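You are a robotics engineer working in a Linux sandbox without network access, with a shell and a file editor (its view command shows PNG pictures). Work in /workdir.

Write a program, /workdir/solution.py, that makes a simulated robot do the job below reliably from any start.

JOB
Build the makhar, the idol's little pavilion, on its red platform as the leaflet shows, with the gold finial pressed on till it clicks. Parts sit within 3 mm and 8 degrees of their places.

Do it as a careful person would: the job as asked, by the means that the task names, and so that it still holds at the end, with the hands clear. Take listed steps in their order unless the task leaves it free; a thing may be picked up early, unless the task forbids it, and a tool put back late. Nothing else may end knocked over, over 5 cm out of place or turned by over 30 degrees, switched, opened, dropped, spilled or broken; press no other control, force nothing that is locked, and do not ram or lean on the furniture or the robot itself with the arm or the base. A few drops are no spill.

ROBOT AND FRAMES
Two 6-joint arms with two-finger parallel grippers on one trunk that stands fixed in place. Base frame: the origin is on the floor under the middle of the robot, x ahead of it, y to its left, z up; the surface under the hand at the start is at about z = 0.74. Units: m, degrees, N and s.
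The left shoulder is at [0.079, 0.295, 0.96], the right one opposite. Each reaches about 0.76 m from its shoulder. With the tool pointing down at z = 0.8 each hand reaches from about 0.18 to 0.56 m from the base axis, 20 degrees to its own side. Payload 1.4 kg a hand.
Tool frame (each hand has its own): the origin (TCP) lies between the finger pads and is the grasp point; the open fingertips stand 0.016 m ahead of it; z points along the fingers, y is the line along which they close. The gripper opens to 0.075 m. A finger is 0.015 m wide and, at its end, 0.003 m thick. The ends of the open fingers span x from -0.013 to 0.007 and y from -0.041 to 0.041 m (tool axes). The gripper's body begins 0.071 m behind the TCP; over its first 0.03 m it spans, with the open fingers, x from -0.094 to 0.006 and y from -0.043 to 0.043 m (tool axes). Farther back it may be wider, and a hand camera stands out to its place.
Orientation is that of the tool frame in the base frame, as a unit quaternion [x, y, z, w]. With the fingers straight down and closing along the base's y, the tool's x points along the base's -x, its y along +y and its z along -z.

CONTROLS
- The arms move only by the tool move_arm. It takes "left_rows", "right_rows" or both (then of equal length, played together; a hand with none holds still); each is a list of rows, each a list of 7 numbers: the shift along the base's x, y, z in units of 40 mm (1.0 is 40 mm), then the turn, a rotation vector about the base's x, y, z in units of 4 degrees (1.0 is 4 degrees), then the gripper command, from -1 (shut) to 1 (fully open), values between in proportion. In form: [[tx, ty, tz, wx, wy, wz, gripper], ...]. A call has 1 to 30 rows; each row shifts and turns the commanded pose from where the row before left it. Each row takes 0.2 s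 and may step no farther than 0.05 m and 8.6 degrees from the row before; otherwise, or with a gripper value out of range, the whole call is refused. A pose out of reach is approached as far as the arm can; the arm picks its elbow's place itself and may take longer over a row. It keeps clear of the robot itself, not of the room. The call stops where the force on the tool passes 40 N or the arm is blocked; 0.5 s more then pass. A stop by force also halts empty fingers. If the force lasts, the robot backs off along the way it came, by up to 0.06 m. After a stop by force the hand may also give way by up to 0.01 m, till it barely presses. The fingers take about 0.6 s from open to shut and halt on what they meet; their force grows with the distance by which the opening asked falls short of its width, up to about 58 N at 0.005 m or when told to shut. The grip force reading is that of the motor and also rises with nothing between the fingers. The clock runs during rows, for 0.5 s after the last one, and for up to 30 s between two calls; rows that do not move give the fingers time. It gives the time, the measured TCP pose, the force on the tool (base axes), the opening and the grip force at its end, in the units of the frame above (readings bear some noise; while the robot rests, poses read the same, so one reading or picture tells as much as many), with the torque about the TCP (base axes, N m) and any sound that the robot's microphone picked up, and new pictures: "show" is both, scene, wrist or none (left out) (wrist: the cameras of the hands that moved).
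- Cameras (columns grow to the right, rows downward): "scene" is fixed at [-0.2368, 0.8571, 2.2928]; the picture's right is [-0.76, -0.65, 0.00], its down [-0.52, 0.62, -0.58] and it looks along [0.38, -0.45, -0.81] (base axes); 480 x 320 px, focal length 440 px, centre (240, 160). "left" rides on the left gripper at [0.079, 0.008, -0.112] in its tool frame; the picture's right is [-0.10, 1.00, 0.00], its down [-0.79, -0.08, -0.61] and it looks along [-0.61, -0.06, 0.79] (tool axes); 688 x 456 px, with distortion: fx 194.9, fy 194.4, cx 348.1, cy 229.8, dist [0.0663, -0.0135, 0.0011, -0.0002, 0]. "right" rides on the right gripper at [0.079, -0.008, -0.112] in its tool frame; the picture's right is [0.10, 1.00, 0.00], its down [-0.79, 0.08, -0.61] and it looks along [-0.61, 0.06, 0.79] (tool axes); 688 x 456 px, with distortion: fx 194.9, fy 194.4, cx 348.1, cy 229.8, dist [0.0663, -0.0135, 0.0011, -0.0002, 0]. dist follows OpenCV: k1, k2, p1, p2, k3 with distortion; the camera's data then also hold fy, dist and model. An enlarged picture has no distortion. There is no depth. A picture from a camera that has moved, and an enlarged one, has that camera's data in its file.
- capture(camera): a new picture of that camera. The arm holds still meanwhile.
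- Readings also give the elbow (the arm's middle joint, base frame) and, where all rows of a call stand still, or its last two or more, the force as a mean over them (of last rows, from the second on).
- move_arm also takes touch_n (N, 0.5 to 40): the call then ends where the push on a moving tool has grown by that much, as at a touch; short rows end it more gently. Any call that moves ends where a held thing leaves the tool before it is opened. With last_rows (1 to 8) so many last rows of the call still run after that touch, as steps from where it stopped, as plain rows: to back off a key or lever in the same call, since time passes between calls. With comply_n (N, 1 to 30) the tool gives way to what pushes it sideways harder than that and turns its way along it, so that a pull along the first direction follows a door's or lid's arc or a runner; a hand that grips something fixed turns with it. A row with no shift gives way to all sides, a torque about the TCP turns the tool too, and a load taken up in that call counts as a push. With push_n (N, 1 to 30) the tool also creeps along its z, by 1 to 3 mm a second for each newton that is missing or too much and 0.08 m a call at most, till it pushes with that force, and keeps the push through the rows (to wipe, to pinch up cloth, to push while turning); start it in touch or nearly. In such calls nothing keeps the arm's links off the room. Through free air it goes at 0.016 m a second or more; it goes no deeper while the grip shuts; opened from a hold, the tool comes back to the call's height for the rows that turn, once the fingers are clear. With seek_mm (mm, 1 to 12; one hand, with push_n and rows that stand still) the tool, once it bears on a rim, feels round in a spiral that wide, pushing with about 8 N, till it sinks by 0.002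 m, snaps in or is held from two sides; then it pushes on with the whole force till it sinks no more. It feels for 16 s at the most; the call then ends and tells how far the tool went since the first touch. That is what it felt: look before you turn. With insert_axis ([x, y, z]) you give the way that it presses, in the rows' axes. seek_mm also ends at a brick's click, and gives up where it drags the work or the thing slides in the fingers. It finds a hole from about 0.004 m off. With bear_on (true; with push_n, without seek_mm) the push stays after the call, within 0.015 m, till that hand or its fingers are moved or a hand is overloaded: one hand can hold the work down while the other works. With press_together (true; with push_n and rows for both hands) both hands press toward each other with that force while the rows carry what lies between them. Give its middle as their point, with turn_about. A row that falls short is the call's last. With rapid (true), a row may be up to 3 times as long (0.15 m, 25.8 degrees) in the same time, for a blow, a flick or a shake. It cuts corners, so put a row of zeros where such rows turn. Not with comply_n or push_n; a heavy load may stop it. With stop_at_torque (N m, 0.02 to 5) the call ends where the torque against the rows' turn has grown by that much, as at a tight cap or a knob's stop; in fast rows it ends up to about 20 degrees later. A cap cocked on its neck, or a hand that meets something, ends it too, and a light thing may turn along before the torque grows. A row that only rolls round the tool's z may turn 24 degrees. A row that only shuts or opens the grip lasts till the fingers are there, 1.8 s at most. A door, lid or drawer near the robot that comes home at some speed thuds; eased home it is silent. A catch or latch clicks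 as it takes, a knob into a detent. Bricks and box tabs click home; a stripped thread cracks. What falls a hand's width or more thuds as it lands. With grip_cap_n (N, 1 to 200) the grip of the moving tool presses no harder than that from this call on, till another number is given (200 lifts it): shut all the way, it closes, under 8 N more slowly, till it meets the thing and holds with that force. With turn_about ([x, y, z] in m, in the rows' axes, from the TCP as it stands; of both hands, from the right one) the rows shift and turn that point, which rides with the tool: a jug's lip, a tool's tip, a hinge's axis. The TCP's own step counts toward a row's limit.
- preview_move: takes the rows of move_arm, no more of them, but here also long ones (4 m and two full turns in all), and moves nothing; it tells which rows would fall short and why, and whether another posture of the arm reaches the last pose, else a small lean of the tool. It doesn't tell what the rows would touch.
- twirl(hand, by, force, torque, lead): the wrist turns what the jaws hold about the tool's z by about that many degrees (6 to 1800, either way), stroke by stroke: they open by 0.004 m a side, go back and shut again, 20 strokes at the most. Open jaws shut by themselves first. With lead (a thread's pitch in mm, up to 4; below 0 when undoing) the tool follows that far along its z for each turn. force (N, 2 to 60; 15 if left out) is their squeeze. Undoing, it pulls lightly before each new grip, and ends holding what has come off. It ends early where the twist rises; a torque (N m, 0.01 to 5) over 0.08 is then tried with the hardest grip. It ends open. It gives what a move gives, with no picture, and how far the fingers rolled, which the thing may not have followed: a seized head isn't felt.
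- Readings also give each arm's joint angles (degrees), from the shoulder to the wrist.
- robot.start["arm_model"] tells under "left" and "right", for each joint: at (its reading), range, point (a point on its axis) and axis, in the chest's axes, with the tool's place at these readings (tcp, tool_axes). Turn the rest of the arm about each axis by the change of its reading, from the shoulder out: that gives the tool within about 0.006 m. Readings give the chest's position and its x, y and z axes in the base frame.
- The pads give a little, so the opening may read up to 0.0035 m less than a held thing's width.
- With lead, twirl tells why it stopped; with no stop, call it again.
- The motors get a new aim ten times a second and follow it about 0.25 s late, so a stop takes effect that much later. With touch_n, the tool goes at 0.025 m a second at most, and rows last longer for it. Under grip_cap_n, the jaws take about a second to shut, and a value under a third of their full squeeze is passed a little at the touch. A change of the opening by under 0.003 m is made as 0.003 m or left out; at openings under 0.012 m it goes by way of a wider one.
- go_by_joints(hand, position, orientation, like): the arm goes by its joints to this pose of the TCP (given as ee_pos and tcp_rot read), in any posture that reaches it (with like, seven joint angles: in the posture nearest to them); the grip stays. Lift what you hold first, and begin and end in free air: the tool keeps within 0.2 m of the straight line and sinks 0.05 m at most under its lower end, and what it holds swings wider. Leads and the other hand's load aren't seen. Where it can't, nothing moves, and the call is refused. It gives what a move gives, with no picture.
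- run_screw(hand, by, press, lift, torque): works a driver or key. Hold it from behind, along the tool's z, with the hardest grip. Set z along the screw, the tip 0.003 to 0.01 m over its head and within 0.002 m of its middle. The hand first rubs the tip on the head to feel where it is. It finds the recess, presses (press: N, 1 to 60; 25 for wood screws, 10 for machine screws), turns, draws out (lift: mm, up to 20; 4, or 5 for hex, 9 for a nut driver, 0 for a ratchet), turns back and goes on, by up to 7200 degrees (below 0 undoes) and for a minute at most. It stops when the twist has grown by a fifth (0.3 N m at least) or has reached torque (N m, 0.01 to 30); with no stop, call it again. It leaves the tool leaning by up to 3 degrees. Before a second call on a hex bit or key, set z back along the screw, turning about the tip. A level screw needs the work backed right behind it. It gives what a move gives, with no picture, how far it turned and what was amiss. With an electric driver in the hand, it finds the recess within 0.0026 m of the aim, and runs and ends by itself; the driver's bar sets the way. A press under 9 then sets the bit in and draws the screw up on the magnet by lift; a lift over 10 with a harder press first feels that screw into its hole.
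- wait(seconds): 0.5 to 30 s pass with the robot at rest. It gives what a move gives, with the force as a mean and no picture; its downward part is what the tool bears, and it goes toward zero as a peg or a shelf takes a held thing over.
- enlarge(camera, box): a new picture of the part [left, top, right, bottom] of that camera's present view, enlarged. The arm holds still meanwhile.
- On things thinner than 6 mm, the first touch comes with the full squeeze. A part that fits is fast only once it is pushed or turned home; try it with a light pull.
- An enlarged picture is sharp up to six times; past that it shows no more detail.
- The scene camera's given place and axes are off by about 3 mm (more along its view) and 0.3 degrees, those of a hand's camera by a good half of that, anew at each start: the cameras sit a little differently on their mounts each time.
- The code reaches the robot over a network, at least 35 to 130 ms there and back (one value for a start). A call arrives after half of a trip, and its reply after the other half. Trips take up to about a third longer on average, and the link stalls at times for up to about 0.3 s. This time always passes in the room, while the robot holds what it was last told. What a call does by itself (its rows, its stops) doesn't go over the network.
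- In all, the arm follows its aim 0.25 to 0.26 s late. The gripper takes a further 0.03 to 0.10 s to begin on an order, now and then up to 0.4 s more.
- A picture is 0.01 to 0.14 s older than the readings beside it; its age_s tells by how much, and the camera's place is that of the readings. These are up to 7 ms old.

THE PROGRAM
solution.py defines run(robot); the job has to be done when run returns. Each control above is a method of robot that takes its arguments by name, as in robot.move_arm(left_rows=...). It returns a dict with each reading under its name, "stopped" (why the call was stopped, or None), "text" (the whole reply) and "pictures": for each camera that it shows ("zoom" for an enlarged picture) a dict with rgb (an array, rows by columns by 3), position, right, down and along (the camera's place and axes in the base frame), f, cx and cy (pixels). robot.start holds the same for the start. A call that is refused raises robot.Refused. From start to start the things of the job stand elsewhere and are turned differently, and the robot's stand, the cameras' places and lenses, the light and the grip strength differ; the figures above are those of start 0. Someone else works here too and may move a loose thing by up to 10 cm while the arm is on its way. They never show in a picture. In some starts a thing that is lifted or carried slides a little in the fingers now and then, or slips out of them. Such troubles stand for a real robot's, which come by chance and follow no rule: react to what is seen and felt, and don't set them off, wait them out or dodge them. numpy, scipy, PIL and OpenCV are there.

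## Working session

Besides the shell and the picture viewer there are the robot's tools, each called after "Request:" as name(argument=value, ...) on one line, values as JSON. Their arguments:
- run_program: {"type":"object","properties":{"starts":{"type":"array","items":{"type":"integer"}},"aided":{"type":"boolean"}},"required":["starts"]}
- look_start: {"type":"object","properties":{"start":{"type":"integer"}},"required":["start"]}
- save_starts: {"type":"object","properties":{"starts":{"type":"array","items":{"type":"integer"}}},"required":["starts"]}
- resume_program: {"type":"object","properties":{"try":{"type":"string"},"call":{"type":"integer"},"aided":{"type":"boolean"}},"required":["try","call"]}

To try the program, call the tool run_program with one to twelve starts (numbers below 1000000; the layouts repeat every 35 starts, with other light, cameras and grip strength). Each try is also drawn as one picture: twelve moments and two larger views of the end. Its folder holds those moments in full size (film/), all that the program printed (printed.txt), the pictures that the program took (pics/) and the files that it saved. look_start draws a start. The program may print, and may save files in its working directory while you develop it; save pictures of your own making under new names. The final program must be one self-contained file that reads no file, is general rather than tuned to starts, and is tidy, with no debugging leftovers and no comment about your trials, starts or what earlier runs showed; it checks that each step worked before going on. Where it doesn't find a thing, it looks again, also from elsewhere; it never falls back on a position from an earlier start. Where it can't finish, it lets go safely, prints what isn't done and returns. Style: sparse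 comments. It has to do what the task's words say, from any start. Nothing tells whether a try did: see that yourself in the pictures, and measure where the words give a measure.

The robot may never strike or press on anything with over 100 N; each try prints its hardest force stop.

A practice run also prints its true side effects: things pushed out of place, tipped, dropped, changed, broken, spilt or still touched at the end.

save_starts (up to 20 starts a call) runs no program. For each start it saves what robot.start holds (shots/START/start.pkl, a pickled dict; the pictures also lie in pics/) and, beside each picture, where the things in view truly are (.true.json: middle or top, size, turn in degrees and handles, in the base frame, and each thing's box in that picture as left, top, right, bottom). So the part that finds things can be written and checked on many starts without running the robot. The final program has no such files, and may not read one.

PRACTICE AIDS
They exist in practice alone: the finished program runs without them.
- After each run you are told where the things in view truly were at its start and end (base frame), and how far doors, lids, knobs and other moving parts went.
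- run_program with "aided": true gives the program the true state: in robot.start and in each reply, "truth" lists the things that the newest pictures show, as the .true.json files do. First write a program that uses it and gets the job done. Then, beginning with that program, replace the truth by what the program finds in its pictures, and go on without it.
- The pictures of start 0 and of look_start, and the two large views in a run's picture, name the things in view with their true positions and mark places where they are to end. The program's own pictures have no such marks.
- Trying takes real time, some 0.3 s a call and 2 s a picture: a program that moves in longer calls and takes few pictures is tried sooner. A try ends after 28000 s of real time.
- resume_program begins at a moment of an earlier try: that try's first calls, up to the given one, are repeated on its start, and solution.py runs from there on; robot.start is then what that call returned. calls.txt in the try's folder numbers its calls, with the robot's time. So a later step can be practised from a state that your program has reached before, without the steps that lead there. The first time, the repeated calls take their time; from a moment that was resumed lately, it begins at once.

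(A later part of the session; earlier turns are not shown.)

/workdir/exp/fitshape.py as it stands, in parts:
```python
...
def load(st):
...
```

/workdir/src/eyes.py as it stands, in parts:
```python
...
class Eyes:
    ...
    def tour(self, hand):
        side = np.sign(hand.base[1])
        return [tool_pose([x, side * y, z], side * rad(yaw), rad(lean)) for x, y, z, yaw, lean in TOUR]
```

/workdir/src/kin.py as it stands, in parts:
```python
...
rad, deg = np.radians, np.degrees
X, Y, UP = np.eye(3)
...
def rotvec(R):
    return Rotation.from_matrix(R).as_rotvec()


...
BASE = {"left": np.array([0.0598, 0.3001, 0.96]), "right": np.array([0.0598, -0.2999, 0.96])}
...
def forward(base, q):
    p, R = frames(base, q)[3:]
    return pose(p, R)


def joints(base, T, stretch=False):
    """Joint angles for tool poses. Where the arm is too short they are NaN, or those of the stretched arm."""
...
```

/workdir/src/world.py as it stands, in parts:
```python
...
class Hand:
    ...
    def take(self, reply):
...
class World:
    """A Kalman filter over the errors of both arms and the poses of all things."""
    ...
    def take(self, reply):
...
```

```bash
cd /workdir; cat src/reach.py src/arms.py src/eyes.py; cat solution.py
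```

```text
from world import *
from functools import lru_cache

TIP, OPEN, FAR = 0.016, 0.075, 0.04


def finger_balls():
    z, back, front, thick = np.array([(-64, -92, 7, 22.5), (-52, -92, 7, 22.5), (-38, -62, 7, 16), (-15, -34, 6, 6), (0, -20, 5, 3.5), (16, -8, 3, 2)]).T
    balls = []
    for at in (14.3, 10.5, 6, 1, -5, -12, -20, -30, -42, -55):
        r = max(np.interp(at, z, thick) / 2, 1.7)
        a, b = np.interp(at, z, back) + r, np.interp(at, z, front) - r
        balls += [(x, r, at, r) for x in np.linspace(a, b, 2 + int((b - a) / max(5.5, 1.5 * r)))]
    return np.array(balls)


FINGER = finger_balls()
HOUSING = ([(x, y, -84, 25) for x in (-78, -55, -33, -10) for y in (-28, 0, 28)] + [(-44, 0, z, 36) for z in (-122, -147, -172)]
           + [(x, 0, -122, 13) for x in (5, 25, 45, 62)] + [(87, y, -122, 24) for y in (-7, 7)])
TOOL = np.vstack([FINGER, FINGER * [1, -1, 1, 1], HOUSING]) * MM
JAW = np.r_[np.ones(len(FINGER)), -np.ones(len(FINGER)), np.zeros(len(HOUSING))]
TIPS = np.flatnonzero(TOOL[:, 2] > -0.015)
RIM = ConvexHull(TOOL[:, :3]).vertices
TRUNK = Shape("trunk", BLACK).block(box(110, 370, (840, 905)), BLACK, seen=False).block(box(90, 110, (0, 1000)), BLACK, seen=False).done()


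def tool_balls(width):
    balls = np.broadcast_to(TOOL, np.shape(width) + TOOL.shape).copy()
    balls[..., 1] += np.multiply.outer(width, JAW) / 2
    return balls


def carry(balls, T):
    centres = balls[..., :3] @ np.swapaxes(T[..., :3, :3], -1, -2) + T[..., None, :3, 3]
    return np.concatenate([centres, np.broadcast_to(balls[..., 3:], centres.shape[:-1] + (1,))], -1)


def arm_balls(base, q, on_tool):
    """Balls (centre, radius) that cover an arm and what its tool carries, for rows of joint angles."""
    elbow, wrist, hub, p, R = frames(base, q)
    motor = unit(np.cross(hub - wrist, np.stack([-np.sin(q[..., 0]), np.cos(q[..., 0]), 0 * q[..., 0]], -1)))
    links = [(hub + 0.035 * motor, 0.038), (hub + 0.072 * motor, 0.042), ((hub + wrist) / 2 + 0.05 * motor, 0.04), (wrist, 0.048)]
    links += [(wrist + t * (elbow - wrist), 0.045) for t in (0.2, 0.4, 0.6, 0.8, 1)] + [((elbow + base) / 2, 0.05)]
    links = np.stack([np.concatenate([c, np.full_like(c[..., :1], r)], -1) for c, r in links], -2)
    return np.concatenate([carry(on_tool, pose(p, R)), links], -2)


@lru_cache(None)
def part_balls(shape):
    points = np.vstack([shape.ridges[:, :3]] + [r * spokes(8) + z * UP for r, z in shape.flanks[:, :2]])
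    if shape.name in ("roof", "platform", "back panel"):
        inner = np.stack(grid(*[np.linspace(a + MM, b - MM, 2 + int((b - a) / 0.012)) for a, b in zip(shape.solids[0].lo, shape.solids[0].hi)]), 1)
        points = np.vstack([points, inner[gaps(np.pad(inner, ((0, 0), (0, 1))), [(shape, np.eye(4))], floor=-1) < 0]])
    keep = np.unique(points // max(0.005, shape.radius / 10), axis=0, return_index=True)[1]
    return np.pad(points[keep], ((0, 0), (0, 1)))


def gaps(balls, things, others=None, floor=TABLE):
    """How far each ball is from the table, from things (shape, pose) and from other balls, up to FAR."""
    centres, radii = balls[..., :3].reshape(-1, 3), balls[..., 3].ravel()
    gap = np.minimum(centres[:, 2] - floor - radii, FAR)
    lo, hi = centres.min(0) - 2.3 * FAR, centres.max(0) + 2.3 * FAR

    def outside(points, bounds):
        d = np.maximum(np.maximum(bounds.lo - points, points - bounds.hi), 0)
        return np.sqrt(np.einsum("ij,ij->i", d, d))

    for shape, T in things:
        middle = apply(T, shape.centre)
        if (middle + shape.radius < lo).any() or (middle - shape.radius > hi).any():
            continue
        local = (centres - T[:3, 3]) @ T[:3, :3]
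        near = np.flatnonzero(outside(local, shape) - radii < gap)
        for solid in shape.solids if len(near) else ():
            bound = outside(local[near], solid)
            close = bound - radii[near] < gap[near]
            k = near[close]
            depth = (local[k] @ solid.planes[:, :3].T + solid.planes[:, 3]).max(1)
            gap[k] = np.minimum(gap[k], np.where(bound[close] > 0, np.maximum(depth, bound[close]), depth) - radii[k])
    if others is not None:
        others = others[((others[:, :3] > lo - 0.05) & (others[:, :3] < hi + 0.05)).all(1)]
        if len(others):
            square = (centres ** 2).sum(1)[:, None] - 2 * centres @ others[:, :3].T + (others[:, :3] ** 2).sum(1)
            gap = np.minimum(gap, (np.sqrt(abs(square)) - others[:, 3]).min(1) - radii)
    return gap.reshape(balls.shape[:-1])


def strain(q):
    """A cost that grows towards the joints' ends and the stretched elbow."""
    room = np.nan_to_num(deg(np.minimum(q - LOW, HIGH - q)), nan=-9) - [0, 0, 9, 0, 6, 0]
    cost = (ramp(room, np.array([20, 20, 40, 15, 30, 15]), 2) ** 2 * [1, 1, 2.5, 1, 1.5, 1]).sum(-1)
    return np.where(room.min(-1) > 2, cost + 0.1 * np.nan_to_num(q[..., 4] ** 2 + 0.3 * q[..., 5] ** 2), np.inf)


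def line(axis, values, z=0):
    return [v * axis + z * UP for v in values]


# closing line, width, contact points, how far the tips reach past them
GRIPS = {
    "platform": [(axis, 10, [(*PEG_AT, DECK + 6.5)], [3, 4.5]) for axis in (X, Y, -X, -Y)],
    "seat": [(Y, 52, line(UP, (9, 12)), [6, 9]), (UP, 18, [(17, 0, 9)], [6]), (-UP, 18, [(17, 0, 9)], [6])],
    "railing": [(Y, 6, [(0, 0, 42), (-18, 0, 36), (18, 0, 36)], [9]), (X, 64, [(0, y, 34) for y in (-1, 1)], [2.5, 6])],
    "back panel": [(Y, 6, [(0, 0, 104), (0, 0, 88), (-30, 0, 92), (30, 0, 92), (-38, 0, 62), (38, 0, 62)], [10])],
    "pillar": [(Y, 17, line(UP, (45, 63, 80, 96, 112)), [7, 12]), (Y, 7, line(UP, [178]), [10])],
    "beam": [(Y, 22, line(X, (-36, -18, 0, 18, 36), 6), [4, 9]), (UP, 12, line(X, (-25, 0, 25), 6), [8]), (-UP, 12, line(X, (-25, 0, 25), 6), [8])],
    "arch": [(Y, 22, line(X, (-50, -25, 0, 25, 50), 6), [4, 9])]
    + [(way * UP, 12, [(x, y, 6) for x, y in ((-35, 9.5), (0, 9.5), (35, 9.5), (-82, 5), (82, 5))], [5.5]) for way in (-1, 1)],
    "roof": [(axis, width, line(UP, z), depths) for axis in spokes(24)[:12] for width, z, depths in ((50, [18], [7]), (8, [48, 66], [10]))],
    "corner dome": [(Y, 24, line(UP, (8, 11)), [5.5, 9])],
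    "orange dome": [(Y, 58, line(UP, (7, 10)), [5, 8])],
    "green dome": [(Y, 38, line(UP, (6.5, 9)), [4.5, 7.5])],
    "finial": [(Y, 22, line(UP, (9, 12)), [5.5, 9])],
}


def symmetries(shape):
    n = 24 if shape.round else {"seat": 4, "platform": 1}.get(shape.name, 2)
    return turn(UP, np.arange(n) * 360 / n)


class Grasps:
    """Tool poses in a part's frame, with the width held, the opening to come with and a cost."""

    def __init__(self, tools, widths, costs):
        self.tools, self.widths, self.costs = np.array(tools), np.array(widths), np.array(costs)
        self.openings = np.minimum(self.widths + 0.013, OPEN)


@lru_cache(None)
def grasps_of(shape):
    found = []
    for axis, width, contacts, depths in GRIPS[shape.name]:
        first = X if axis[2] else UP
        around = turn(axis, np.arange(0, 360, 7.5)) @ pose(R=np.stack([np.cross(axis, first), axis, first], 1))
        for contact, depth in [(np.array(c) * MM, d * MM) for c in contacts for d in depths]:
            tools = pose(contact) @ around @ pose([0.003, 0, depth - TIP])
            clear = gaps(carry(tool_balls(width * MM + 0.002), tools), [(shape, np.eye(4))], floor=-1)
            cost = 12 * norm(contact - shape.centre) + 0.6 * ramp(depth, 0.009, 0.003) + ramp(clear[:, JAW == 0].min(1), 0.012, 0) ** 2
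            found += [(T, width * MM, c + abs(axis[2]) + (width in (7, 8))) for T, c, d in zip(tools, cost, clear.min(1)) if d > 0]
    return Grasps(*zip(*found))


class Site:
    """A pose at which a part is taken or left, and what that costs with each hand, grasp and symmetry."""

    def __init__(self, kind, T, rise, cost=0.0, skew=0.0):
        self.kind, self.T, self.rise, self.extra, self.skew = kind, T, rise, cost, skew
        self.hands, self.others, self.giver = HANDS, None, None

    def tools(self, g, s):
        lean = pose([0, 0, 0.008]) @ turn(X, self.skew) @ pose([0, 0, -0.008])
        return self.turned[s] @ (self.grasps.tools @ lean)[g]

    def stages(self, tools):
        """The tool at the part, lifted with it, and drawn back from it."""
        return tools, shifted(tools, self.rise * UP), shifted(tools, -FAR * tools[..., :3, 2])

    def rate(self, shape, grasps, roots, turned=None):
        """Costs by reach alone. They can only grow in `check`."""
        self.grasps, self.roots = grasps, roots
        self.turned = self.T @ symmetries(shape) if turned is None else turned
        g, s = grid(np.arange(len(grasps.costs)), np.arange(len(self.turned)))
        tools = self.tools(g, s)
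        keep = (tools[:, 2, :3] @ TOOL[RIM, :3].T + tools[:, 2, 3:] - TOOL[RIM, 3]).min(1) > TABLE
        self.cost = np.full((2, len(grasps.costs), len(self.turned)), np.inf, np.float32)
        self.checked = np.zeros(self.cost.shape, bool)
        for h in map(HANDS.index, self.hands):
            k, cost = np.flatnonzero(keep), np.zeros(len(g))
            for stage, weight in zip(self.stages(tools), (0.6, 0.25, 0.15)):
                cost[k] += weight * strain(joints(roots[h], stage[k]))
                k = k[cost[k] < np.inf]
            self.cost[h, g[k], s[k]] = cost[k]
        return self

    def check(self, h, g, s, things):
        base, widths = self.roots[h], self.grasps.openings[g]
        at, lifted, back = self.stages(self.tools(g, s))
        q = joints(base, np.stack([at, (at + back) / 2, back, (at + lifted) / 2, lifted]))
        gap = gaps(arm_balls(base, np.nan_to_num(q), tool_balls(widths)), things, self.others).min(0)
        tips, rest = gap[:, TIPS].min(1), np.delete(gap, TIPS, 1).min(1)
        cost = ramp(tips, 0.003, 0.0005) + 1.5 * ramp(rest, 0.012, 0.001) ** 2
        self.cost[h, g, s] += np.where((tips > 0.0004) & (rest > 0.001), cost, np.inf)
        self.checked[h, g, s] = True

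    def settle(self, h, g, value, things):
        """True once the best option for this hand and grasp is checked; else checks the most promising ones."""
        if self.checked[h, g, self.cost[h, g].argmin()]:
            return True
        total = np.where(self.checked[h], np.inf, self.cost[h] + value[:, None])
        total[g, self.cost[h, g].argmin()] = -1
        k = np.argsort(total, None)[:24]
        self.check(h, *np.unravel_index(k[total.ravel()[k] < np.inf], total.shape), things)
        return False


class Move:
    def __init__(self, site, h, g):
        s = site.cost[h, g].argmin()
        self.site, self.hand, self.tool, self.T = site, HANDS[h], site.tools(g, s), site.turned[s]
        self.width, self.opening = site.grasps.widths[g], site.grasps.openings[g]


def cheapest_chain(layers, things, limit=np.inf):
    """The cheapest way through one site of each layer: its cost and a (take, leave) pair of moves per leg."""
    costs = layers[0][0].grasps.costs if all(layers) else None
    best = [np.array([site.cost.min(2) for site in layer]) for layer in layers]
    for _ in range(400 * all(layers)):
        reached, held = np.array([site.extra for site in layers[0]]), []
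        for k in range(1, len(layers)):
            taken = reached[:, None, None] + best[k - 1] + costs
            left = taken.min(0) + best[k]
            held.append((taken, left))
            reached = left.min((1, 2)) + [site.extra for site in layers[k]]
        if not reached.min() < limit:
            break
        j, legs, sure = reached.argmin(), [], True
        for k in range(len(layers) - 1, 0, -1):
            taken, left = held[k - 1]
            h, g = np.unravel_index(left[j].argmin(), left[j].shape)
            i = taken[:, h, g].argmin()
            for level, index, value in ((k, j, taken[:, h].min(0)), (k - 1, i, best[k][:, h].min(0) + costs)):
                site = layers[level][index]
                sure &= site.settle(h, g, value, things)
                stale, best[level][index] = best[level][index, h, g], site.cost.min(2)
                sure &= stale == best[level][index, h, g]
            legs.insert(0, (Move(layers[k - 1][i], h, g), Move(layers[k][j], h, g)))
            j = i
        if sure:
            return reached.min(), legs
    return np.inf, []


class Route:
    """Finds a way in joint space for one arm with what it carries."""

    LEVERS = np.array([0.5, 0.5, 0.4, 0.28, 0.24, 0.14])

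    def __init__(self, base, on_tool, things, others):
        self.base, self.on_tool, self.things, self.others = base, on_tool, things, others

    def gaps(self, q):
        balls = arm_balls(self.base, q, self.on_tool)
        gap = gaps(balls, self.things, self.others)
        n = len(self.on_tool) + 3
        column = np.array([[*(self.base - z * UP), 0.07] for z in (0, 0.05)])
        gap[..., :n] = np.minimum(gap[..., :n], gaps(balls[..., :n, :], [(TRUNK, np.eye(4))], column))
        return gap, balls[..., :3]

    def length(self, a, b):
        return norm((a - b) * self.LEVERS, axis=-1)

    def free(self, q):
        gap, centres = self.gaps(q)
        need = 0.022
        for end_gap, end in zip(*self.ends):
            need = np.minimum(need, np.minimum(0.8 * end_gap, end_gap - MM) + 0.12 * np.maximum(norm(centres - end, axis=-1) - 0.01, 0))
        return (gap >= need).all(-1)

    def joined(self, a, b):
        q = np.linspace(a, b, 3 + int(self.length(a, b) / 0.014))[1:]
        return self.free(q[::5]).all() and self.free(q).all()

    def find(self, start, goal, random, rounds=120):
        self.ends = self.gaps(np.array([start, goal]))
        if self.joined(start, goal):
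            return [start, goal]
        trees = [[[start]], [[goal]]]
        for attempt in range(rounds):
            mine, other = trees[attempt % 2], trees[1 - attempt % 2]
            path = mine[random.integers(len(mine))]
            T = forward(self.base, path[-1])
            inward = unit((self.base - T[:3, 3]) * [1, 1, 0])
            q = joints(self.base, shifted(T, random.uniform(0, 0.12) * UP + random.uniform(0, 0.1) * inward - random.uniform(0, 0.05) * T[:3, 2]))
            if attempt > 5 and random.random() < 0.6 or strain(q) == np.inf:
                q = path[-1] + random.random(6) * (other[0][0] - path[-1]) * random.random() + random.normal(0, 0.05, 6) / self.LEVERS
            if strain(q) == np.inf or not self.free(q[None]).all() or not self.joined(path[-1], q):
                continue
            mine.append(path + [q])
            for rest in sorted(other, key=lambda p: self.length(p[-1], q))[:3]:
                if self.joined(q, rest[-1]):
                    return self.shorten((mine[-1] + rest[::-1])[::-1 if attempt % 2 else 1])
        return None

    def shorten(self, path):
        k = 1
        while k < len(path) - 1:
            if self.joined(path[k - 1], path[k + 1]):
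                del path[k]
            else:
                k += 1
        return path
from reach import *


class Trouble(Exception):
    pass


def note(*words):  # dev
    print(*words, file=note.file, flush=True)  # dev
note.file = open("/dev/null", "w")  # dev


class Arms:
    """Moves the arms. Joints stick, so each one's command has to lead it by about STICK."""

    STICK = rad([0.27, 0.85, 0.75, 0.8, 0.5, 0.5])

    def __init__(self, robot, world):
        self.robot, self.world = robot, world
        self.random = np.random.default_rng(0)
        self.reply = robot.start
        world.take(robot.start)
        for hand in world.hands.values():
            hand.aim, hand.jaw = hand.read, OPEN

    def angles(self, hand):
        return joints(hand.base, hand.read, stretch=True)

    def lead(self, hand):
        return joints(hand.base, hand.aim, stretch=True) - self.angles(hand)

    def play(self, hand, aims, **options):
        """Commands a list of tool poses, one row each."""
        for first in range(0, len(aims), 30):
            rows, last = [], hand.aim
            for T in aims[first:first + 30]:
                d = difference(last, last[:3, 3], T)
                rows.append([float(v) for v in (*d[:3] / 0.04, *deg(d[3:]) / 4, 2 * hand.jaw / OPEN - 1)])
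                last = T
            try:
                self.reply = self.robot.move_arm(**{hand.name + "_rows": rows}, **options)
            except self.robot.Refused as refusal:
                raise Trouble(f"a move was refused: {refusal}")
            self.world.take(self.reply)
            hand.aim = last
            if self.reply["stopped"]:
                hand.aim = hand.read
                raise Trouble(self.reply["stopped"])

    def rows(self, hand, corners, pace):
        """Poses along straight lines in joint space, at most `pace` metres apart."""
        poses = []
        for a, b in zip(corners, corners[1:]):
            fine = forward(hand.base, np.linspace(a, b, 9))
            shift = norm(np.diff(fine[:, :3, 3], axis=0), axis=1).max()
            angle = norm(rotvec(fine[1:, :3, :3] @ fine[:-1, :3, :3].transpose(0, 2, 1)), axis=1).max()
            n = 1 + int(8 * max(shift / pace, angle / rad(7.5)))
            poses += list(forward(hand.base, np.linspace(a, b, n + 1)[1:]))
        return poses

    def grip(self, hand, opening):
        if abs(opening - hand.jaw) > MM:
            hand.jaw = opening
            self.play(hand, [hand.aim] * 2)

    def step(self, hand, T, point=None, pace=0.008, firm=1.7):
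        """One move towards the true tool pose T that is most exact at `point`."""
        q, lead = self.angles(hand), self.lead(hand)
        d = hand.joints_for(T) - q
        J = hand.terms(q)[:, 6:12]
        J = (J if point is None else about(hand.T[:3, 3] - point) @ J) * np.repeat([1, 0.03], 3)[:, None]
        moving = (abs(d) > rad(0.15)) | (d * lead > 0)
        spared = np.linalg.lstsq(J * moving, J @ d, rcond=1e-4)[0] * moving
        if norm(J @ (d - spared)) < 0.25 * MM:
            d = spared
        way = np.sign(d) * (abs(d) > rad(0.02))
        ahead = np.where(way == 0, lead, way * np.maximum(way * lead, 0.55 * self.STICK))
        ahead = np.clip(ahead, -firm * self.STICK, firm * self.STICK)
        self.play(hand, self.rows(hand, [q + lead, q + ahead + 0.15 * d], 0.03) + self.rows(hand, [q + ahead + 0.15 * d, q + ahead + d], pace))
        note("STEP", hand.name, *np.r_[deg(q), deg(lead), deg(ahead), deg(d), deg(self.angles(hand) - q)].round(3))  # dev

    def settle(self, hand, T, within, point=None, tries=5):
        """Steps until `point`, which rides with the tool, is within (across, up) of where T puts it."""
        local = np.zeros(3) if point is None else apply(inv(hand.T), point)
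        for attempt in range(tries + 1):
            miss = apply(T, local) - apply(hand.T, local)
            if norm(miss[:2]) < within[0] and abs(miss[2]) < within[1] and norm(rotvec(T[:3, :3] @ hand.T[:3, :3].T)) < 12 * within[0]:
                return True
            if attempt < tries:
                self.step(hand, T, apply(hand.T, local))
        return False

    def slide(self, hand, T, stride=0.015):
        """Goes along a straight line to T, correcting after each stride."""
        start = hand.T
        d = difference(start, start[:3, 3], T)
        n = 1 + int(norm(d[:3]) / stride)
        for k in range(1, n + 1):
            self.step(hand, moved(start, start[:3, 3], d * k / n))

    def relax(self, hand):
        q = self.angles(hand)
        self.play(hand, self.rows(hand, [q + self.lead(hand), q], 0.02))

    def on_tool(self, hand):
        balls = tool_balls(hand.width)
        return balls if hand.load is None else np.vstack([balls, carry(part_balls(hand.load.shape), hand.load.local)])

    def balls(self, hand, T=None):
        return arm_balls(hand.root, joints(hand.root, hand.T if T is None else T, stretch=True), self.on_tool(hand))

    def route(self, hand):
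        return Route(hand.root, self.on_tool(hand), self.world.things(hand.load), self.balls(self.world.other(hand)))

    def travel(self, hand, T):
        """Goes to T by a way that keeps clear of everything known."""
        ends = joints(hand.root, np.array([hand.T, T]), stretch=True)
        path = self.route(hand).find(*ends, self.random)
        if path is None:
            raise Trouble(f"no free way for the {hand.name} arm")
        corners = [self.angles(hand) + self.lead(hand)]
        for a, b in zip(path, path[1:]):
            corners += [hand.joints_for(forward(hand.root, q)) for q in np.linspace(a, b, 2 + int(abs(b - a).max() / rad(30)))[1:]]
        corners.insert(-1, corners[-1] + 0.2 * (corners[-2] - corners[-1]))
        self.play(hand, self.rows(hand, corners[:-1], 0.03) + self.rows(hand, corners[-2:], 0.012))

    def rest_pose(self, hand):
        side = np.sign(hand.base[1])
        return tool_pose([0.26, side * 0.44, 1.03], side * rad(20), rad(10))

    def park(self, hand):
        if norm(self.rest_pose(hand)[:3, 3] - hand.T[:3, 3]) > 0.03:
            self.travel(hand, self.rest_pose(hand))

    def go(self, hand, T, *later):
        """Travels to T, after moving the other arm away if it is in the way there or at later poses."""
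        other = self.world.other(hand)
        if other.load is None:
            if gaps(self.balls(hand, np.array([T, *later])), [], self.balls(other), floor=0).min() < 0.035:
                self.park(other)
            elif self.route(hand).find(*joints(hand.root, np.array([hand.T, T]), stretch=True), self.random, 16) is None:
                self.park(other)
        self.travel(hand, T)
from arms import *

# tool position, heading and lean of the left hand; the right hand's are mirrored
TOUR = [(0.30, 0.28, 1.02, 0, 15), (0.29, 0.09, 1.0, -10, 20), (0.42, 0.14, 1.03, -45, 30), (0.46, 0.34, 1.04, 15, 30),
        (0.36, 0.50, 1.0, 50, 5), (0.27, 0.36, 0.98, -40, -5)]
WIDE = [70, 0, 618, 363]


class Eyes:
    def __init__(self, arms):
        self.arms, self.robot, self.world = arms, arms.robot, arms.world
        for hand in self.world.hands.values():
            hand.lens = self.robot.start["pictures"][hand.name]
            hand.mount = inv(hand.read) @ camera_pose(hand.lens)

    def tour(self, hand):
        side = np.sign(hand.base[1])
        return [tool_pose([x, side * y, z], side * rad(yaw), rad(lean)) for x, y, z, yaw, lean in TOUR]
import sys,os,pickle
os.environ['OPENBLAS_NUM_THREADS']='1'
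sys.path.insert(0,'/workdir/src')
from eyes import *
np.set_printoptions(precision=2,suppress=True,linewidth=170)
def run(robot):
    note.file=open('out.txt','w')
    W=World(); A=Arms(robot,W); E=Eyes(A); rec=[]
    A.park(W.hands['right']); n=0
    for h in W.hands.values():
        for T in E.tour(h):
            A.travel(h,T); pics=[]
            for b in [WIDE]+[[x,y,x+272,y+180] for y in(0,130) for x in(30,208,386)]:
                p=robot.enlarge(camera=h.name,box=b)['pictures']['zoom']; n+=1
                pics.append({**{k:v for k,v in p.items() if k!='rgb'},'n':n})
            rec.append((h.name,{k:v for k,v in A.reply.items() if k!='pictures'},pics))
        A.park(h)
    pickle.dump((robot.start,rec),open('tour.pkl','wb'))
    h=W.hands['left']; rng=np.random.default_rng(int(robot.start['left_ee_pos'][0]*1e4))
    for k in range(4):
        while True:
            T=tool_pose([rng.uniform(.33,.56),rng.uniform(0.05,.3),rng.uniform(.89,1.0)],rng.uniform(-1.7,.7),rng.uniform(0,1))
            if strain(joints(h.root,shifted(T,0.04*UP)))<1.5: break
        A.travel(h,shifted(T,0.04*UP)); e=[]
        for z in(18,6,0,0,0,0,0,0,-4,-9,-16):
            A.step(h,shifted(T,z*MM*UP)); e.append((h.T[:3,3]-T[:3,3])*1000-z*UP)
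        note('SERVO',*np.array(e).round(2).ravel())
```

```bash
cd /workdir; cat > exp/servo1.py <<'E'
import numpy as np,glob
np.set_printoptions(precision=2,suppress=True,linewidth=170)
S=[];P=[]
for f in sorted(glob.glob('runs/012_*/out.txt')):
    for l in open(f):
        w=l.split()
        if w[0]=='SERVO': S.append(np.array(w[1:],float).reshape(11,3))
        if w[0]=='STEP': P.append(np.array(w[2:],float).reshape(5,6))
S=np.array(S);P=np.array(P).reshape(-1,11,5,6)
print(S.shape)
lat=np.linalg.norm(S[...,:2],axis=2)
print('lat med',np.median(lat,0));print('lat 90 ',np.percentile(lat,90,axis=0));print('lat max',lat.max(0))
print('z mean',S[...,2].mean(0));print('z sd  ',S[...,2].std(0))
for k in (0,5,9,20):
    print(k); print(np.hstack([S[k],P[k,:,1],P[k,:,3],P[k,:,4]]))
import matplotlib; matplotlib.use('Agg')
E
python3 exp/servo1.py 2>&1 | head -80; python3 -c "import matplotlib; print(matplotlib.__version__)"
```

```text
(48, 11, 3)
lat med [0.87 0.68 0.64 0.76 0.56 0.64 0.87 0.74 0.73 0.68 0.66]
lat 90  [1.83 1.32 1.24 1.43 1.53 1.47 1.88 1.49 1.41 1.34 1.34]
lat max [3.33 3.6  1.84 2.   2.12 4.47 2.53 2.94 3.54 1.86 1.79]
z mean [ 0.21 -0.6  -0.47 -1.14 -0.52 -0.71 -0.17 -0.12  0.44 -0.14 -0.42]
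z sd   [1.8  1.33 1.31 1.26 1.17 1.18 1.16 1.29 1.46 1.09 1.06]
0
[[ 0.81  0.06 -0.83 -0.13  0.65 -0.62  0.61  0.61 -0.47 -0.42  0.01  5.51 -4.76  0.77 -0.49 -0.35  0.19  5.42 -4.85  0.77 -0.7 ]
 [ 0.65  0.27  1.15 -0.22  0.47  0.5  -0.35  0.61 -0.26 -0.08 -0.34  3.05 -2.75  0.    0.2  -0.02  0.    2.26 -2.11  0.03  0.23]
 [-0.51  0.39 -3.18 -0.29 -0.81  1.28 -1.09  0.58  0.25 -0.08 -0.38  2.18 -2.02  0.   -0.01 -0.11 -0.22  2.65 -2.37  0.1   0.11]
 [-0.17  0.29  1.6  -0.26 -0.97  0.8  -0.74  0.48  0.13  0.   -0.17 -0.5   0.36  0.    0.    0.    0.06 -1.18  1.12 -0.    0.12]
 [ 0.08  0.22  2.06 -0.26 -1.19  0.27 -0.32  0.49  0.02  0.   -0.24  0.7  -0.72 -0.   -0.3   0.06 -0.43  0.45 -0.49 -0.1  -0.4 ]
 [-0.34 -0.28 -1.8  -0.32 -1.    0.66 -0.67  0.58 -0.17 -0.04  0.14  0.26 -0.27  0.    0.   -0.16  0.1   0.76 -0.72  0.2  -0.03]
 [-0.7   0.26 -1.43 -0.19  0.51  0.17 -0.21  0.39 -0.14  0.    0.08 -0.54  0.48  0.11  0.1   0.07  0.06 -0.15  0.28 -0.13  0.29]
 [ 0.05 -0.29  1.29 -0.27  0.54 -0.8   0.64  0.62  0.08  0.    0.03 -0.38  0.2   0.    0.    0.05  0.05 -0.67  0.47 -0.04  0.06]
 [ 0.53 -0.31  0.19 -0.32  0.52 -0.51  0.38  0.66  0.03  0.09 -0.01  1.22 -1.16 -0.1  -0.12  0.21  0.05  1.08 -1.2  -0.1  -0.26]
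 [-0.05  0.1   0.29  0.03  0.46  0.55 -0.41 -0.28 -0.14  0.   -0.    1.19 -1.07  0.01  0.   -0.03 -0.07  1.21 -1.08  0.09  0.1 ]
 [ 0.19  0.12 -0.89  0.06  0.53  0.53 -0.43 -0.36 -0.24  0.04  0.11  1.5  -1.6  -0.13  0.    0.2   0.45  1.29 -1.42 -0.34 -0.05]]
5
[[-0.99  0.63 -1.36  0.36 -0.56 -1.    0.99 -0.5   0.51  0.35 -0.18  3.54 -3.97 -0.49  0.53  0.36 -0.22  3.79 -3.98 -0.41  0.64]
 [-0.45  0.35  1.42  0.35 -0.52  0.16 -0.42 -0.59  0.41  0.    0.49  2.02 -2.71 -0.14  0.    0.12  0.27  2.08 -2.62 -0.36  0.11]
 [ 0.31  0.07 -0.55  0.23  0.68  0.36 -0.53 -0.37  0.3   0.    0.54  1.1  -1.53 -0.05 -0.16  0.07  0.7   1.07 -1.56 -0.19 -0.15]
 [ 0.1   0.06 -1.02  0.16  0.52  0.45 -0.49 -0.22 -0.28 -0.21 -0.2   0.06  0.    0.47 -0.11 -0.22 -0.05  0.15 -0.12  0.18  0.06]
 [ 0.63  1.01 -1.22 -0.14 -0.62  0.36 -0.38  0.57 -0.44 -0.14 -0.2  -0.    0.01  0.33 -0.18 -0.24  0.11 -0.22  0.24  0.75 -0.09]
 [ 0.28 -0.07 -0.5  -0.04 -0.93  0.58 -0.6   0.14 -0.53 -0.03 -0.24  0.1  -0.07 -0.31 -0.06 -0.12 -0.22  0.13 -0.2  -0.1  -0.15]
 [ 0.37  0.18  0.61 -0.07 -0.95  0.55 -0.47 -0.48 -0.43  0.08 -0.06 -0.03  0.12 -0.21  0.08  0.31 -0.27  0.11 -0.09 -0.29  0.38]
 [-0.53  0.21  0.19 -0.08 -0.74 -0.55  0.65 -0.41 -0.03 -0.02  0.17 -0.14  0.22 -0.   -0.26 -0.19  0.26 -0.32  0.63 -0.13 -0.15]
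 [-0.73  0.    0.35  0.09  0.38 -0.38  0.23 -0.27 -0.38  0.    0.15  0.91 -1.31  0.   -0.12  0.05  0.12  0.82 -1.04 -0.04  0.01]
 [-0.38  0.25 -0.22  0.05  0.5   0.5  -0.71 -0.24 -0.51  0.    0.37  0.88 -1.32  0.    0.11  0.1   0.29  1.04 -1.37 -0.03  0.35]
 [ 0.31 -0.37 -0.29 -0.05  0.58  0.34 -0.66 -0.2   0.03 -0.05  0.43  1.14 -1.69  0.16 -0.47 -0.15  0.44  1.26 -1.97  0.17 -0.54]]
9
[[-0.47  1.94 -1.03  0.29  0.82 -1.    0.64  0.26 -0.33  0.57  0.88  3.93 -4.32  0.34 -0.39  0.95  0.88  4.06 -4.33 -0.04 -0.08]
 [-0.9   3.49 -0.42 -0.09  0.81  0.28 -0.43  0.66 -0.64 -0.38  0.2   2.39 -2.75  0.39 -0.31 -0.29  0.13  2.45 -2.53  0.65 -0.41]
 [ 0.87  0.27 -1.6  -0.24  0.89  0.34 -0.66  0.4  -0.54 -0.38  0.23  1.14 -1.58 -0.22  0.   -0.23  0.57  1.05 -1.67 -0.6  -0.1 ]
 [ 0.96 -1.47 -1.12 -0.39  0.55  0.5  -0.57  0.11 -0.44 -0.14 -0.38  0.16 -0.    0.18  0.2  -0.3  -0.14  0.16 -0.27  0.21  0.16]
 [ 0.22 -0.25 -1.53 -0.23 -0.71  0.49 -0.3   0.25  0.31  0.16 -0.25  0.    0.26  0.06  0.07  0.28  0.01 -0.07  0.33  0.04  0.17]
 [-0.04  0.63 -1.15  0.02 -0.96  0.56  0.37  0.29  0.21  0.02 -0.24  0.01  0.02  0.03  0.   -0.02 -0.14  0.09 -0.03  0.38  0.01]
 [ 0.04 -0.03  0.82  0.19 -1.06  0.48  0.49 -0.06  0.2   0.04 -0.16  0.   -0.04 -0.32  0.    0.27 -0.36  0.08 -0.19 -0.77  0.23]
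 [-0.76 -0.01  0.12 -0.04 -0.86  0.4  -0.29  0.18 -0.03 -0.1   0.2  -0.17  0.24  0.33 -0.31 -0.14  0.03  0.03  0.22  0.27 -0.29]
 [ 0.63 -0.39 -0.02 -0.1   0.64 -0.61  0.46  0.33 -0.29 -0.02  0.31  0.6  -0.87  0.1  -0.05 -0.19  0.46  0.54 -1.    0.09 -0.03]
 [-0.71 -0.1   0.9   0.02  0.49  0.47 -0.32  0.34 -0.31  0.03  0.07  1.03 -1.03  0.05 -0.02  0.12  0.02  0.78 -0.54  0.09 -0.1 ]
 [-0.31  0.29 -0.41  0.05  0.54  0.72 -0.94  0.3  -0.23  0.02  0.33  1.58 -2.09  0.    0.    0.2   0.07  2.1  -2.66 -0.21  0.13]]
20
[[ 0.49 -0.41  0.27 -0.56  0.84 -0.73 -0.27  0.75 -0.79 -0.86  0.25  5.25 -5.58  0.91 -0.81 -0.76  0.59  4.66 -5.1   0.69 -1.11]
 [ 0.27  0.63 -4.26 -0.55  0.49  1.01 -0.91  0.97 -0.49 -0.1  -0.49  3.53 -3.26  0.22  0.29 -0.01 -0.13  3.91 -3.6   0.23  0.32]
 [-0.02  0.34 -1.56 -0.55 -0.83  0.63 -0.57  0.84  0.25 -0.1  -0.41  1.02 -1.03  0.    0.   -0.17 -0.42  1.31 -1.26  0.26 -0.07]
 [-0.64 -0.18 -0.84 -0.39 -0.82  0.33 -0.33  0.58  0.32  0.   -0.04 -0.29  0.25 -0.1   0.02 -0.1   0.02 -0.2   0.28 -0.06 -0.01]
 [-0.2   0.38 -0.53 -0.29 -0.88 -0.51  0.41 -0.31  0.34  0.17 -0.04 -0.13 -0.   -0.24  0.07  0.32 -0.04 -0.   -0.07 -0.07  0.34]
 [-0.69 -0.48  0.13 -0.01 -0.88 -0.64  0.48 -0.49  0.07  0.   -0.02 -0.09  0.05 -0.04 -0.27  0.02 -0.02 -0.14  0.19 -0.31 -0.14]
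 [ 0.73 -0.61  0.09 -0.03 -0.89 -0.59  0.34 -0.22 -0.41  0.11 -0.01  0.05 -0.13  0.02 -0.11  0.08  0.1  -0.1  -0.23  0.07 -0.1 ]
 [-0.36 -0.01 -0.21  0.18 -0.99  0.56 -0.33  0.23 -0.42  0.02 -0.15  0.22  0.    0.   -0.02 -0.01 -0.14  0.24  0.04 -0.    0.08]
 [ 0.54  0.51  1.09  0.21 -1.    0.54 -0.38  0.23 -0.52  0.03  0.    0.87 -0.93  0.   -0.09  0.13 -0.06  0.71 -0.86 -0.    0.02]
 [ 0.47  0.19  0.83  0.11 -0.94  0.69 -0.52  0.23 -0.62 -0.1   0.12  1.19 -1.14 -0.01 -0.13 -0.12  0.24  0.86 -0.84  0.04 -0.39]
 [-0.67  0.8  -1.33 -0.13  0.35  1.03 -0.81  0.18 -0.37 -0.07 -0.    1.78 -1.81  0.    0.2   0.02  0.02  2.05 -1.89 -0.12  0.34]]
Traceback (most recent call last):
  File "/workdir/exp/servo1.py", line 16, in <module>
    import matplotlib; matplotlib.use('Agg')
    ^^^^^^^^^^^^^^^^^
ModuleNotFoundError: No module named 'matplotlib'Traceback (most recent call last):
  File "<string>", line 1, in <module>
    import matplotlib; print(matplotlib.__version__)
    ^^^^^^^^^^^^^^^^^
ModuleNotFoundError: No module named 'matplotlib'
```

```bash
cd /workdir; cat > exp/servo2.py <<'E'
import sys; sys.path.insert(0,'src')
from kin import *
import glob
np.set_printoptions(precision=2,suppress=True,linewidth=170)
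P=[]
for f in sorted(glob.glob('runs/012_*/out.txt')):
    for l in open(f):
        w=l.split()
        if w[0]=='STEP': P.append(np.array(w[2:],float).reshape(5,6))
P=np.array(P)
q,lead,ahead,d,ach=P.transpose(1,0,2)
new=ahead+d-ach
b=BASE['left']
Tm=forward(b,rad(q+ach));Tc=forward(b,rad(q+ahead+d))
out=np.stack([np.cos(rad(q[:,0])),np.sin(rad(q[:,0])),0*q[:,0]],1);side=np.cross(UP,out)
F=np.stack([out,side,0*out+UP],1)
dp=np.einsum('nij,nj->ni',F,(Tc[:,:3,3]-Tm[:,:3,3])*1000); dr=np.einsum('nij,nj->ni',F,deg(rotvec(Tc[:,:3,:3]@Tm[:,:3,:3].transpose(0,2,1))))
print('corr new lead');print(np.corrcoef(new.T));print(new.std(0))
r=ach-d
print('corr resid');print(np.corrcoef(r.T));print(r.std(0))
print('cart lead sd',dp.std(0),dr.std(0))
for j in range(6):
    print('joint',j+1)
    for lo,hi in((-9,-2),(-2,-.7),(-.7,-.3),(-.3,-.1),(-.1,-.02),(-.02,.02),(.02,.1),(.1,.3),(.3,.7),(.7,2),(2,9)):
        k=(ach[:,j]>lo)&(ach[:,j]<=hi)
        if k.sum()>3: print('  ach',lo,hi,k.sum(),'lead %.2f +- %.2f'%(new[k,j].mean(),new[k,j].std()),' d %.2f +- %.2f'%(d[k,j].mean(),d[k,j].std()))
E
python3 exp/servo2.py
```

```text
corr new lead
[[ 1.    0.03 -0.06  0.07 -0.61  0.35]
 [ 0.03  1.   -0.01 -0.06  0.03 -0.03]
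 [-0.06 -0.01  1.   -0.85  0.03 -0.08]
 [ 0.07 -0.06 -0.85  1.   -0.06  0.1 ]
 [-0.61  0.03  0.03 -0.06  1.   -0.38]
 [ 0.35 -0.03 -0.08  0.1  -0.38  1.  ]]
[0.22 0.66 0.54 0.53 0.42 0.33]
corr resid
[[ 1.    0.02 -0.03 -0.   -0.51  0.31]
 [ 0.02  1.   -0.39  0.29 -0.03  0.06]
 [-0.03 -0.39  1.   -0.76  0.02 -0.  ]
 [-0.    0.29 -0.76  1.   -0.    0.04]
 [-0.51 -0.03  0.02 -0.    1.   -0.32]
 [ 0.31  0.06 -0.    0.04 -0.32  1.  ]]
[0.1  0.17 0.29 0.29 0.16 0.16]
cart lead sd [1.44 1.24 4.92] [0.36 0.68 0.32]
joint 1
  ach -2 -0.7 8 lead -0.32 +- 0.14  d -0.71 +- 0.09
  ach -0.7 -0.3 29 lead -0.20 +- 0.15  d -0.39 +- 0.17
  ach -0.3 -0.1 96 lead -0.13 +- 0.16  d -0.10 +- 0.09
  ach -0.1 -0.02 97 lead -0.09 +- 0.23  d -0.03 +- 0.05
  ach -0.02 0.02 63 lead -0.02 +- 0.25  d 0.00 +- 0.05
  ach 0.02 0.1 111 lead 0.07 +- 0.20  d 0.03 +- 0.05
  ach 0.1 0.3 100 lead 0.07 +- 0.17  d 0.09 +- 0.07
  ach 0.3 0.7 22 lead 0.09 +- 0.18  d 0.30 +- 0.15
joint 2
  ach -2 -0.7 7 lead -1.15 +- 0.27  d -1.37 +- 0.45
  ach -0.7 -0.3 24 lead -0.79 +- 0.20  d -0.29 +- 0.16
  ach -0.3 -0.1 64 lead -0.70 +- 0.23  d -0.18 +- 0.14
  ach -0.1 -0.02 65 lead -0.47 +- 0.56  d -0.10 +- 0.14
  ach -0.02 0.02 57 lead -0.35 +- 0.61  d -0.05 +- 0.13
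  ach 0.02 0.1 81 lead 0.16 +- 0.63  d 0.04 +- 0.14
  ach 0.1 0.3 82 lead 0.41 +- 0.49  d 0.19 +- 0.18
  ach 0.3 0.7 97 lead 0.48 +- 0.20  d 0.39 +- 0.20
  ach 0.7 2 49 lead 0.51 +- 0.23  d 0.94 +- 0.32
joint 3
  ach -2 -0.7 12 lead -0.15 +- 0.29  d -0.50 +- 0.22
  ach -0.7 -0.3 25 lead -0.39 +- 0.25  d -0.28 +- 0.20
  ach -0.3 -0.1 45 lead -0.40 +- 0.45  d -0.15 +- 0.19
  ach -0.1 -0.02 39 lead -0.33 +- 0.60  d -0.12 +- 0.17
  ach -0.02 0.02 16 lead -0.27 +- 0.53  d -0.08 +- 0.12
  ach 0.02 0.1 30 lead 0.13 +- 0.58  d 0.05 +- 0.21
  ach 0.1 0.3 54 lead 0.39 +- 0.52  d 0.21 +- 0.30
  ach 0.3 0.7 59 lead 0.57 +- 0.29  d 0.51 +- 0.29
  ach 0.7 2 148 lead 0.47 +- 0.28  d 1.05 +- 0.34
  ach 2 9 100 lead 0.54 +- 0.32  d 3.49 +- 1.34
joint 4
  ach -9 -2 110 lead -0.65 +- 0.30  d -3.74 +- 1.33
  ach -2 -0.7 161 lead -0.55 +- 0.30  d -1.23 +- 0.42
  ach -0.7 -0.3 65 lead -0.63 +- 0.33  d -0.54 +- 0.38
  ach -0.3 -0.1 41 lead -0.47 +- 0.41  d -0.15 +- 0.19
  ach -0.1 -0.02 19 lead -0.13 +- 0.57  d -0.06 +- 0.15
  ach -0.02 0.02 13 lead 0.34 +- 0.65  d 0.10 +- 0.19
  ach 0.02 0.1 25 lead 0.11 +- 0.59  d 0.05 +- 0.15
  ach 0.1 0.3 38 lead 0.30 +- 0.54  d 0.16 +- 0.21
  ach 0.3 0.7 43 lead 0.38 +- 0.24  d 0.30 +- 0.20
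  ach 0.7 2 13 lead 0.12 +- 0.29  d 0.46 +- 0.18
joint 5
  ach -2 -0.7 10 lead -0.48 +- 0.28  d -0.77 +- 0.22
  ach -0.7 -0.3 45 lead -0.34 +- 0.23  d -0.31 +- 0.18
  ach -0.3 -0.1 86 lead -0.17 +- 0.37  d -0.11 +- 0.14
  ach -0.1 -0.02 92 lead -0.00 +- 0.45  d -0.03 +- 0.12
  ach -0.02 0.02 59 lead 0.07 +- 0.38  d 0.02 +- 0.07
  ach 0.02 0.1 87 lead 0.19 +- 0.38  d 0.05 +- 0.11
  ach 0.1 0.3 94 lead 0.30 +- 0.31  d 0.14 +- 0.14
  ach 0.3 0.7 40 lead 0.36 +- 0.26  d 0.32 +- 0.23
  ach 0.7 2 15 lead 0.48 +- 0.20  d 0.65 +- 0.24
joint 6
  ach -2 -0.7 9 lead -0.36 +- 0.22  d -0.75 +- 0.16
  ach -0.7 -0.3 59 lead -0.28 +- 0.20  d -0.28 +- 0.16
  ach -0.3 -0.1 93 lead -0.22 +- 0.24  d -0.13 +- 0.14
  ach -0.1 -0.02 92 lead -0.12 +- 0.34  d -0.03 +- 0.10
  ach -0.02 0.02 48 lead -0.12 +- 0.38  d -0.02 +- 0.10
  ach 0.02 0.1 65 lead 0.01 +- 0.34  d 0.02 +- 0.08
  ach 0.1 0.3 86 lead 0.17 +- 0.26  d 0.11 +- 0.12
  ach 0.3 0.7 66 lead 0.20 +- 0.17  d 0.25 +- 0.15
  ach 0.7 2 10 lead 0.19 +- 0.18  d 0.60 +- 0.17
```

```bash
cd /workdir; cat >> exp/servo2.py <<'E'
Tw=forward(b,rad(q+d))
ep=np.einsum('nij,nj->ni',F,(Tm[:,:3,3]-Tw[:,:3,3])*1000); er=np.einsum('nij,nj->ni',F,deg(rotvec(Tm[:,:3,:3]@Tw[:,:3,:3].transpose(0,2,1))))
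print('resid cart',ep.std(0),er.std(0)); print(np.corrcoef(np.hstack([ep,er]).T))
import pickle
from world import *
D=[]
for f in sorted(glob.glob('runs/012_*/tour.pkl')):
    st,rec=pickle.load(open(f,'rb')); W=World()
    for name,r,p in rec:
        W.take(r); h=W.hands[name]; D.append(deg(joints(h.base,h.read)-h.q))
print(np.array(D).mean(0),np.array(D).std(0)); print(r['text'][:1500])
E
python3 exp/servo2.py | tail -40
```

```text
  ach 0.3 0.7 40 lead 0.36 +- 0.26  d 0.32 +- 0.23
  ach 0.7 2 15 lead 0.48 +- 0.20  d 0.65 +- 0.24
joint 6
  ach -2 -0.7 9 lead -0.36 +- 0.22  d -0.75 +- 0.16
  ach -0.7 -0.3 59 lead -0.28 +- 0.20  d -0.28 +- 0.16
  ach -0.3 -0.1 93 lead -0.22 +- 0.24  d -0.13 +- 0.14
  ach -0.1 -0.02 92 lead -0.12 +- 0.34  d -0.03 +- 0.10
  ach -0.02 0.02 48 lead -0.12 +- 0.38  d -0.02 +- 0.10
  ach 0.02 0.1 65 lead 0.01 +- 0.34  d 0.02 +- 0.08
  ach 0.1 0.3 86 lead 0.17 +- 0.26  d 0.11 +- 0.12
  ach 0.3 0.7 66 lead 0.20 +- 0.17  d 0.25 +- 0.15
  ach 0.7 2 10 lead 0.19 +- 0.18  d 0.60 +- 0.17
resid cart [0.85 0.59 1.35] [0.13 0.24 0.15]
[[ 1.    0.07  0.51 -0.   -0.68  0.04]
 [ 0.07  1.    0.01  0.27 -0.03  0.37]
 [ 0.51  0.01  1.   -0.01 -0.59  0.05]
 [-0.    0.27 -0.01  1.    0.01  0.09]
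 [-0.68 -0.03 -0.59  0.01  1.    0.01]
 [ 0.04  0.37  0.05  0.09  0.01  1.  ]]
[-0.02  0.03 -0.1   0.08  0.01 -0.01] [0.04 0.07 0.08 0.07 0.06 0.06]
time_s: 38.0
left_ee_pos: [0.259, 0.441, 1.0252]
left_tcp_rot: [-0.169, 0.982, 0.019, 0.075]
left_ft_force: [0.6, -1.0, -2.1]
left_torque: [0.04, 0.04, -0.04]
left_width: 0.075
left_finger_force: 0.0
left_joint angles: [-33.7, -4.1, 0.0, 97.3, 78.0, 88.5, -14.1]
left_elbow: [0.0611, 0.3009, 1.2231]
right_ee_pos: [0.2694, -0.3606, 0.9779]
right_tcp_rot: [-0.333, 0.942, -0.007, -0.049]
right_ft_force: [3.4, -0.2, 2.1]
right_torque: [0.01, 0.08, -0.06]
right_width: 0.075
right_finger_force: 0.1
right_joint angles: [-5.6, -1.5, 0.0, 107.7, 78.5, 93.1, -44.5]
right_elbow: [0.0731, -0.3011, 1.2243]
right joints allow a turn about the tool's z of: [180.0, -70.0]
chest position: [-0.0001, -0.0, 0.96]
chest axes: [[1.0, 0.0, 0.0], [0.0, 1.0, 0.0], [0.0, 0.0, 1.0]]
```

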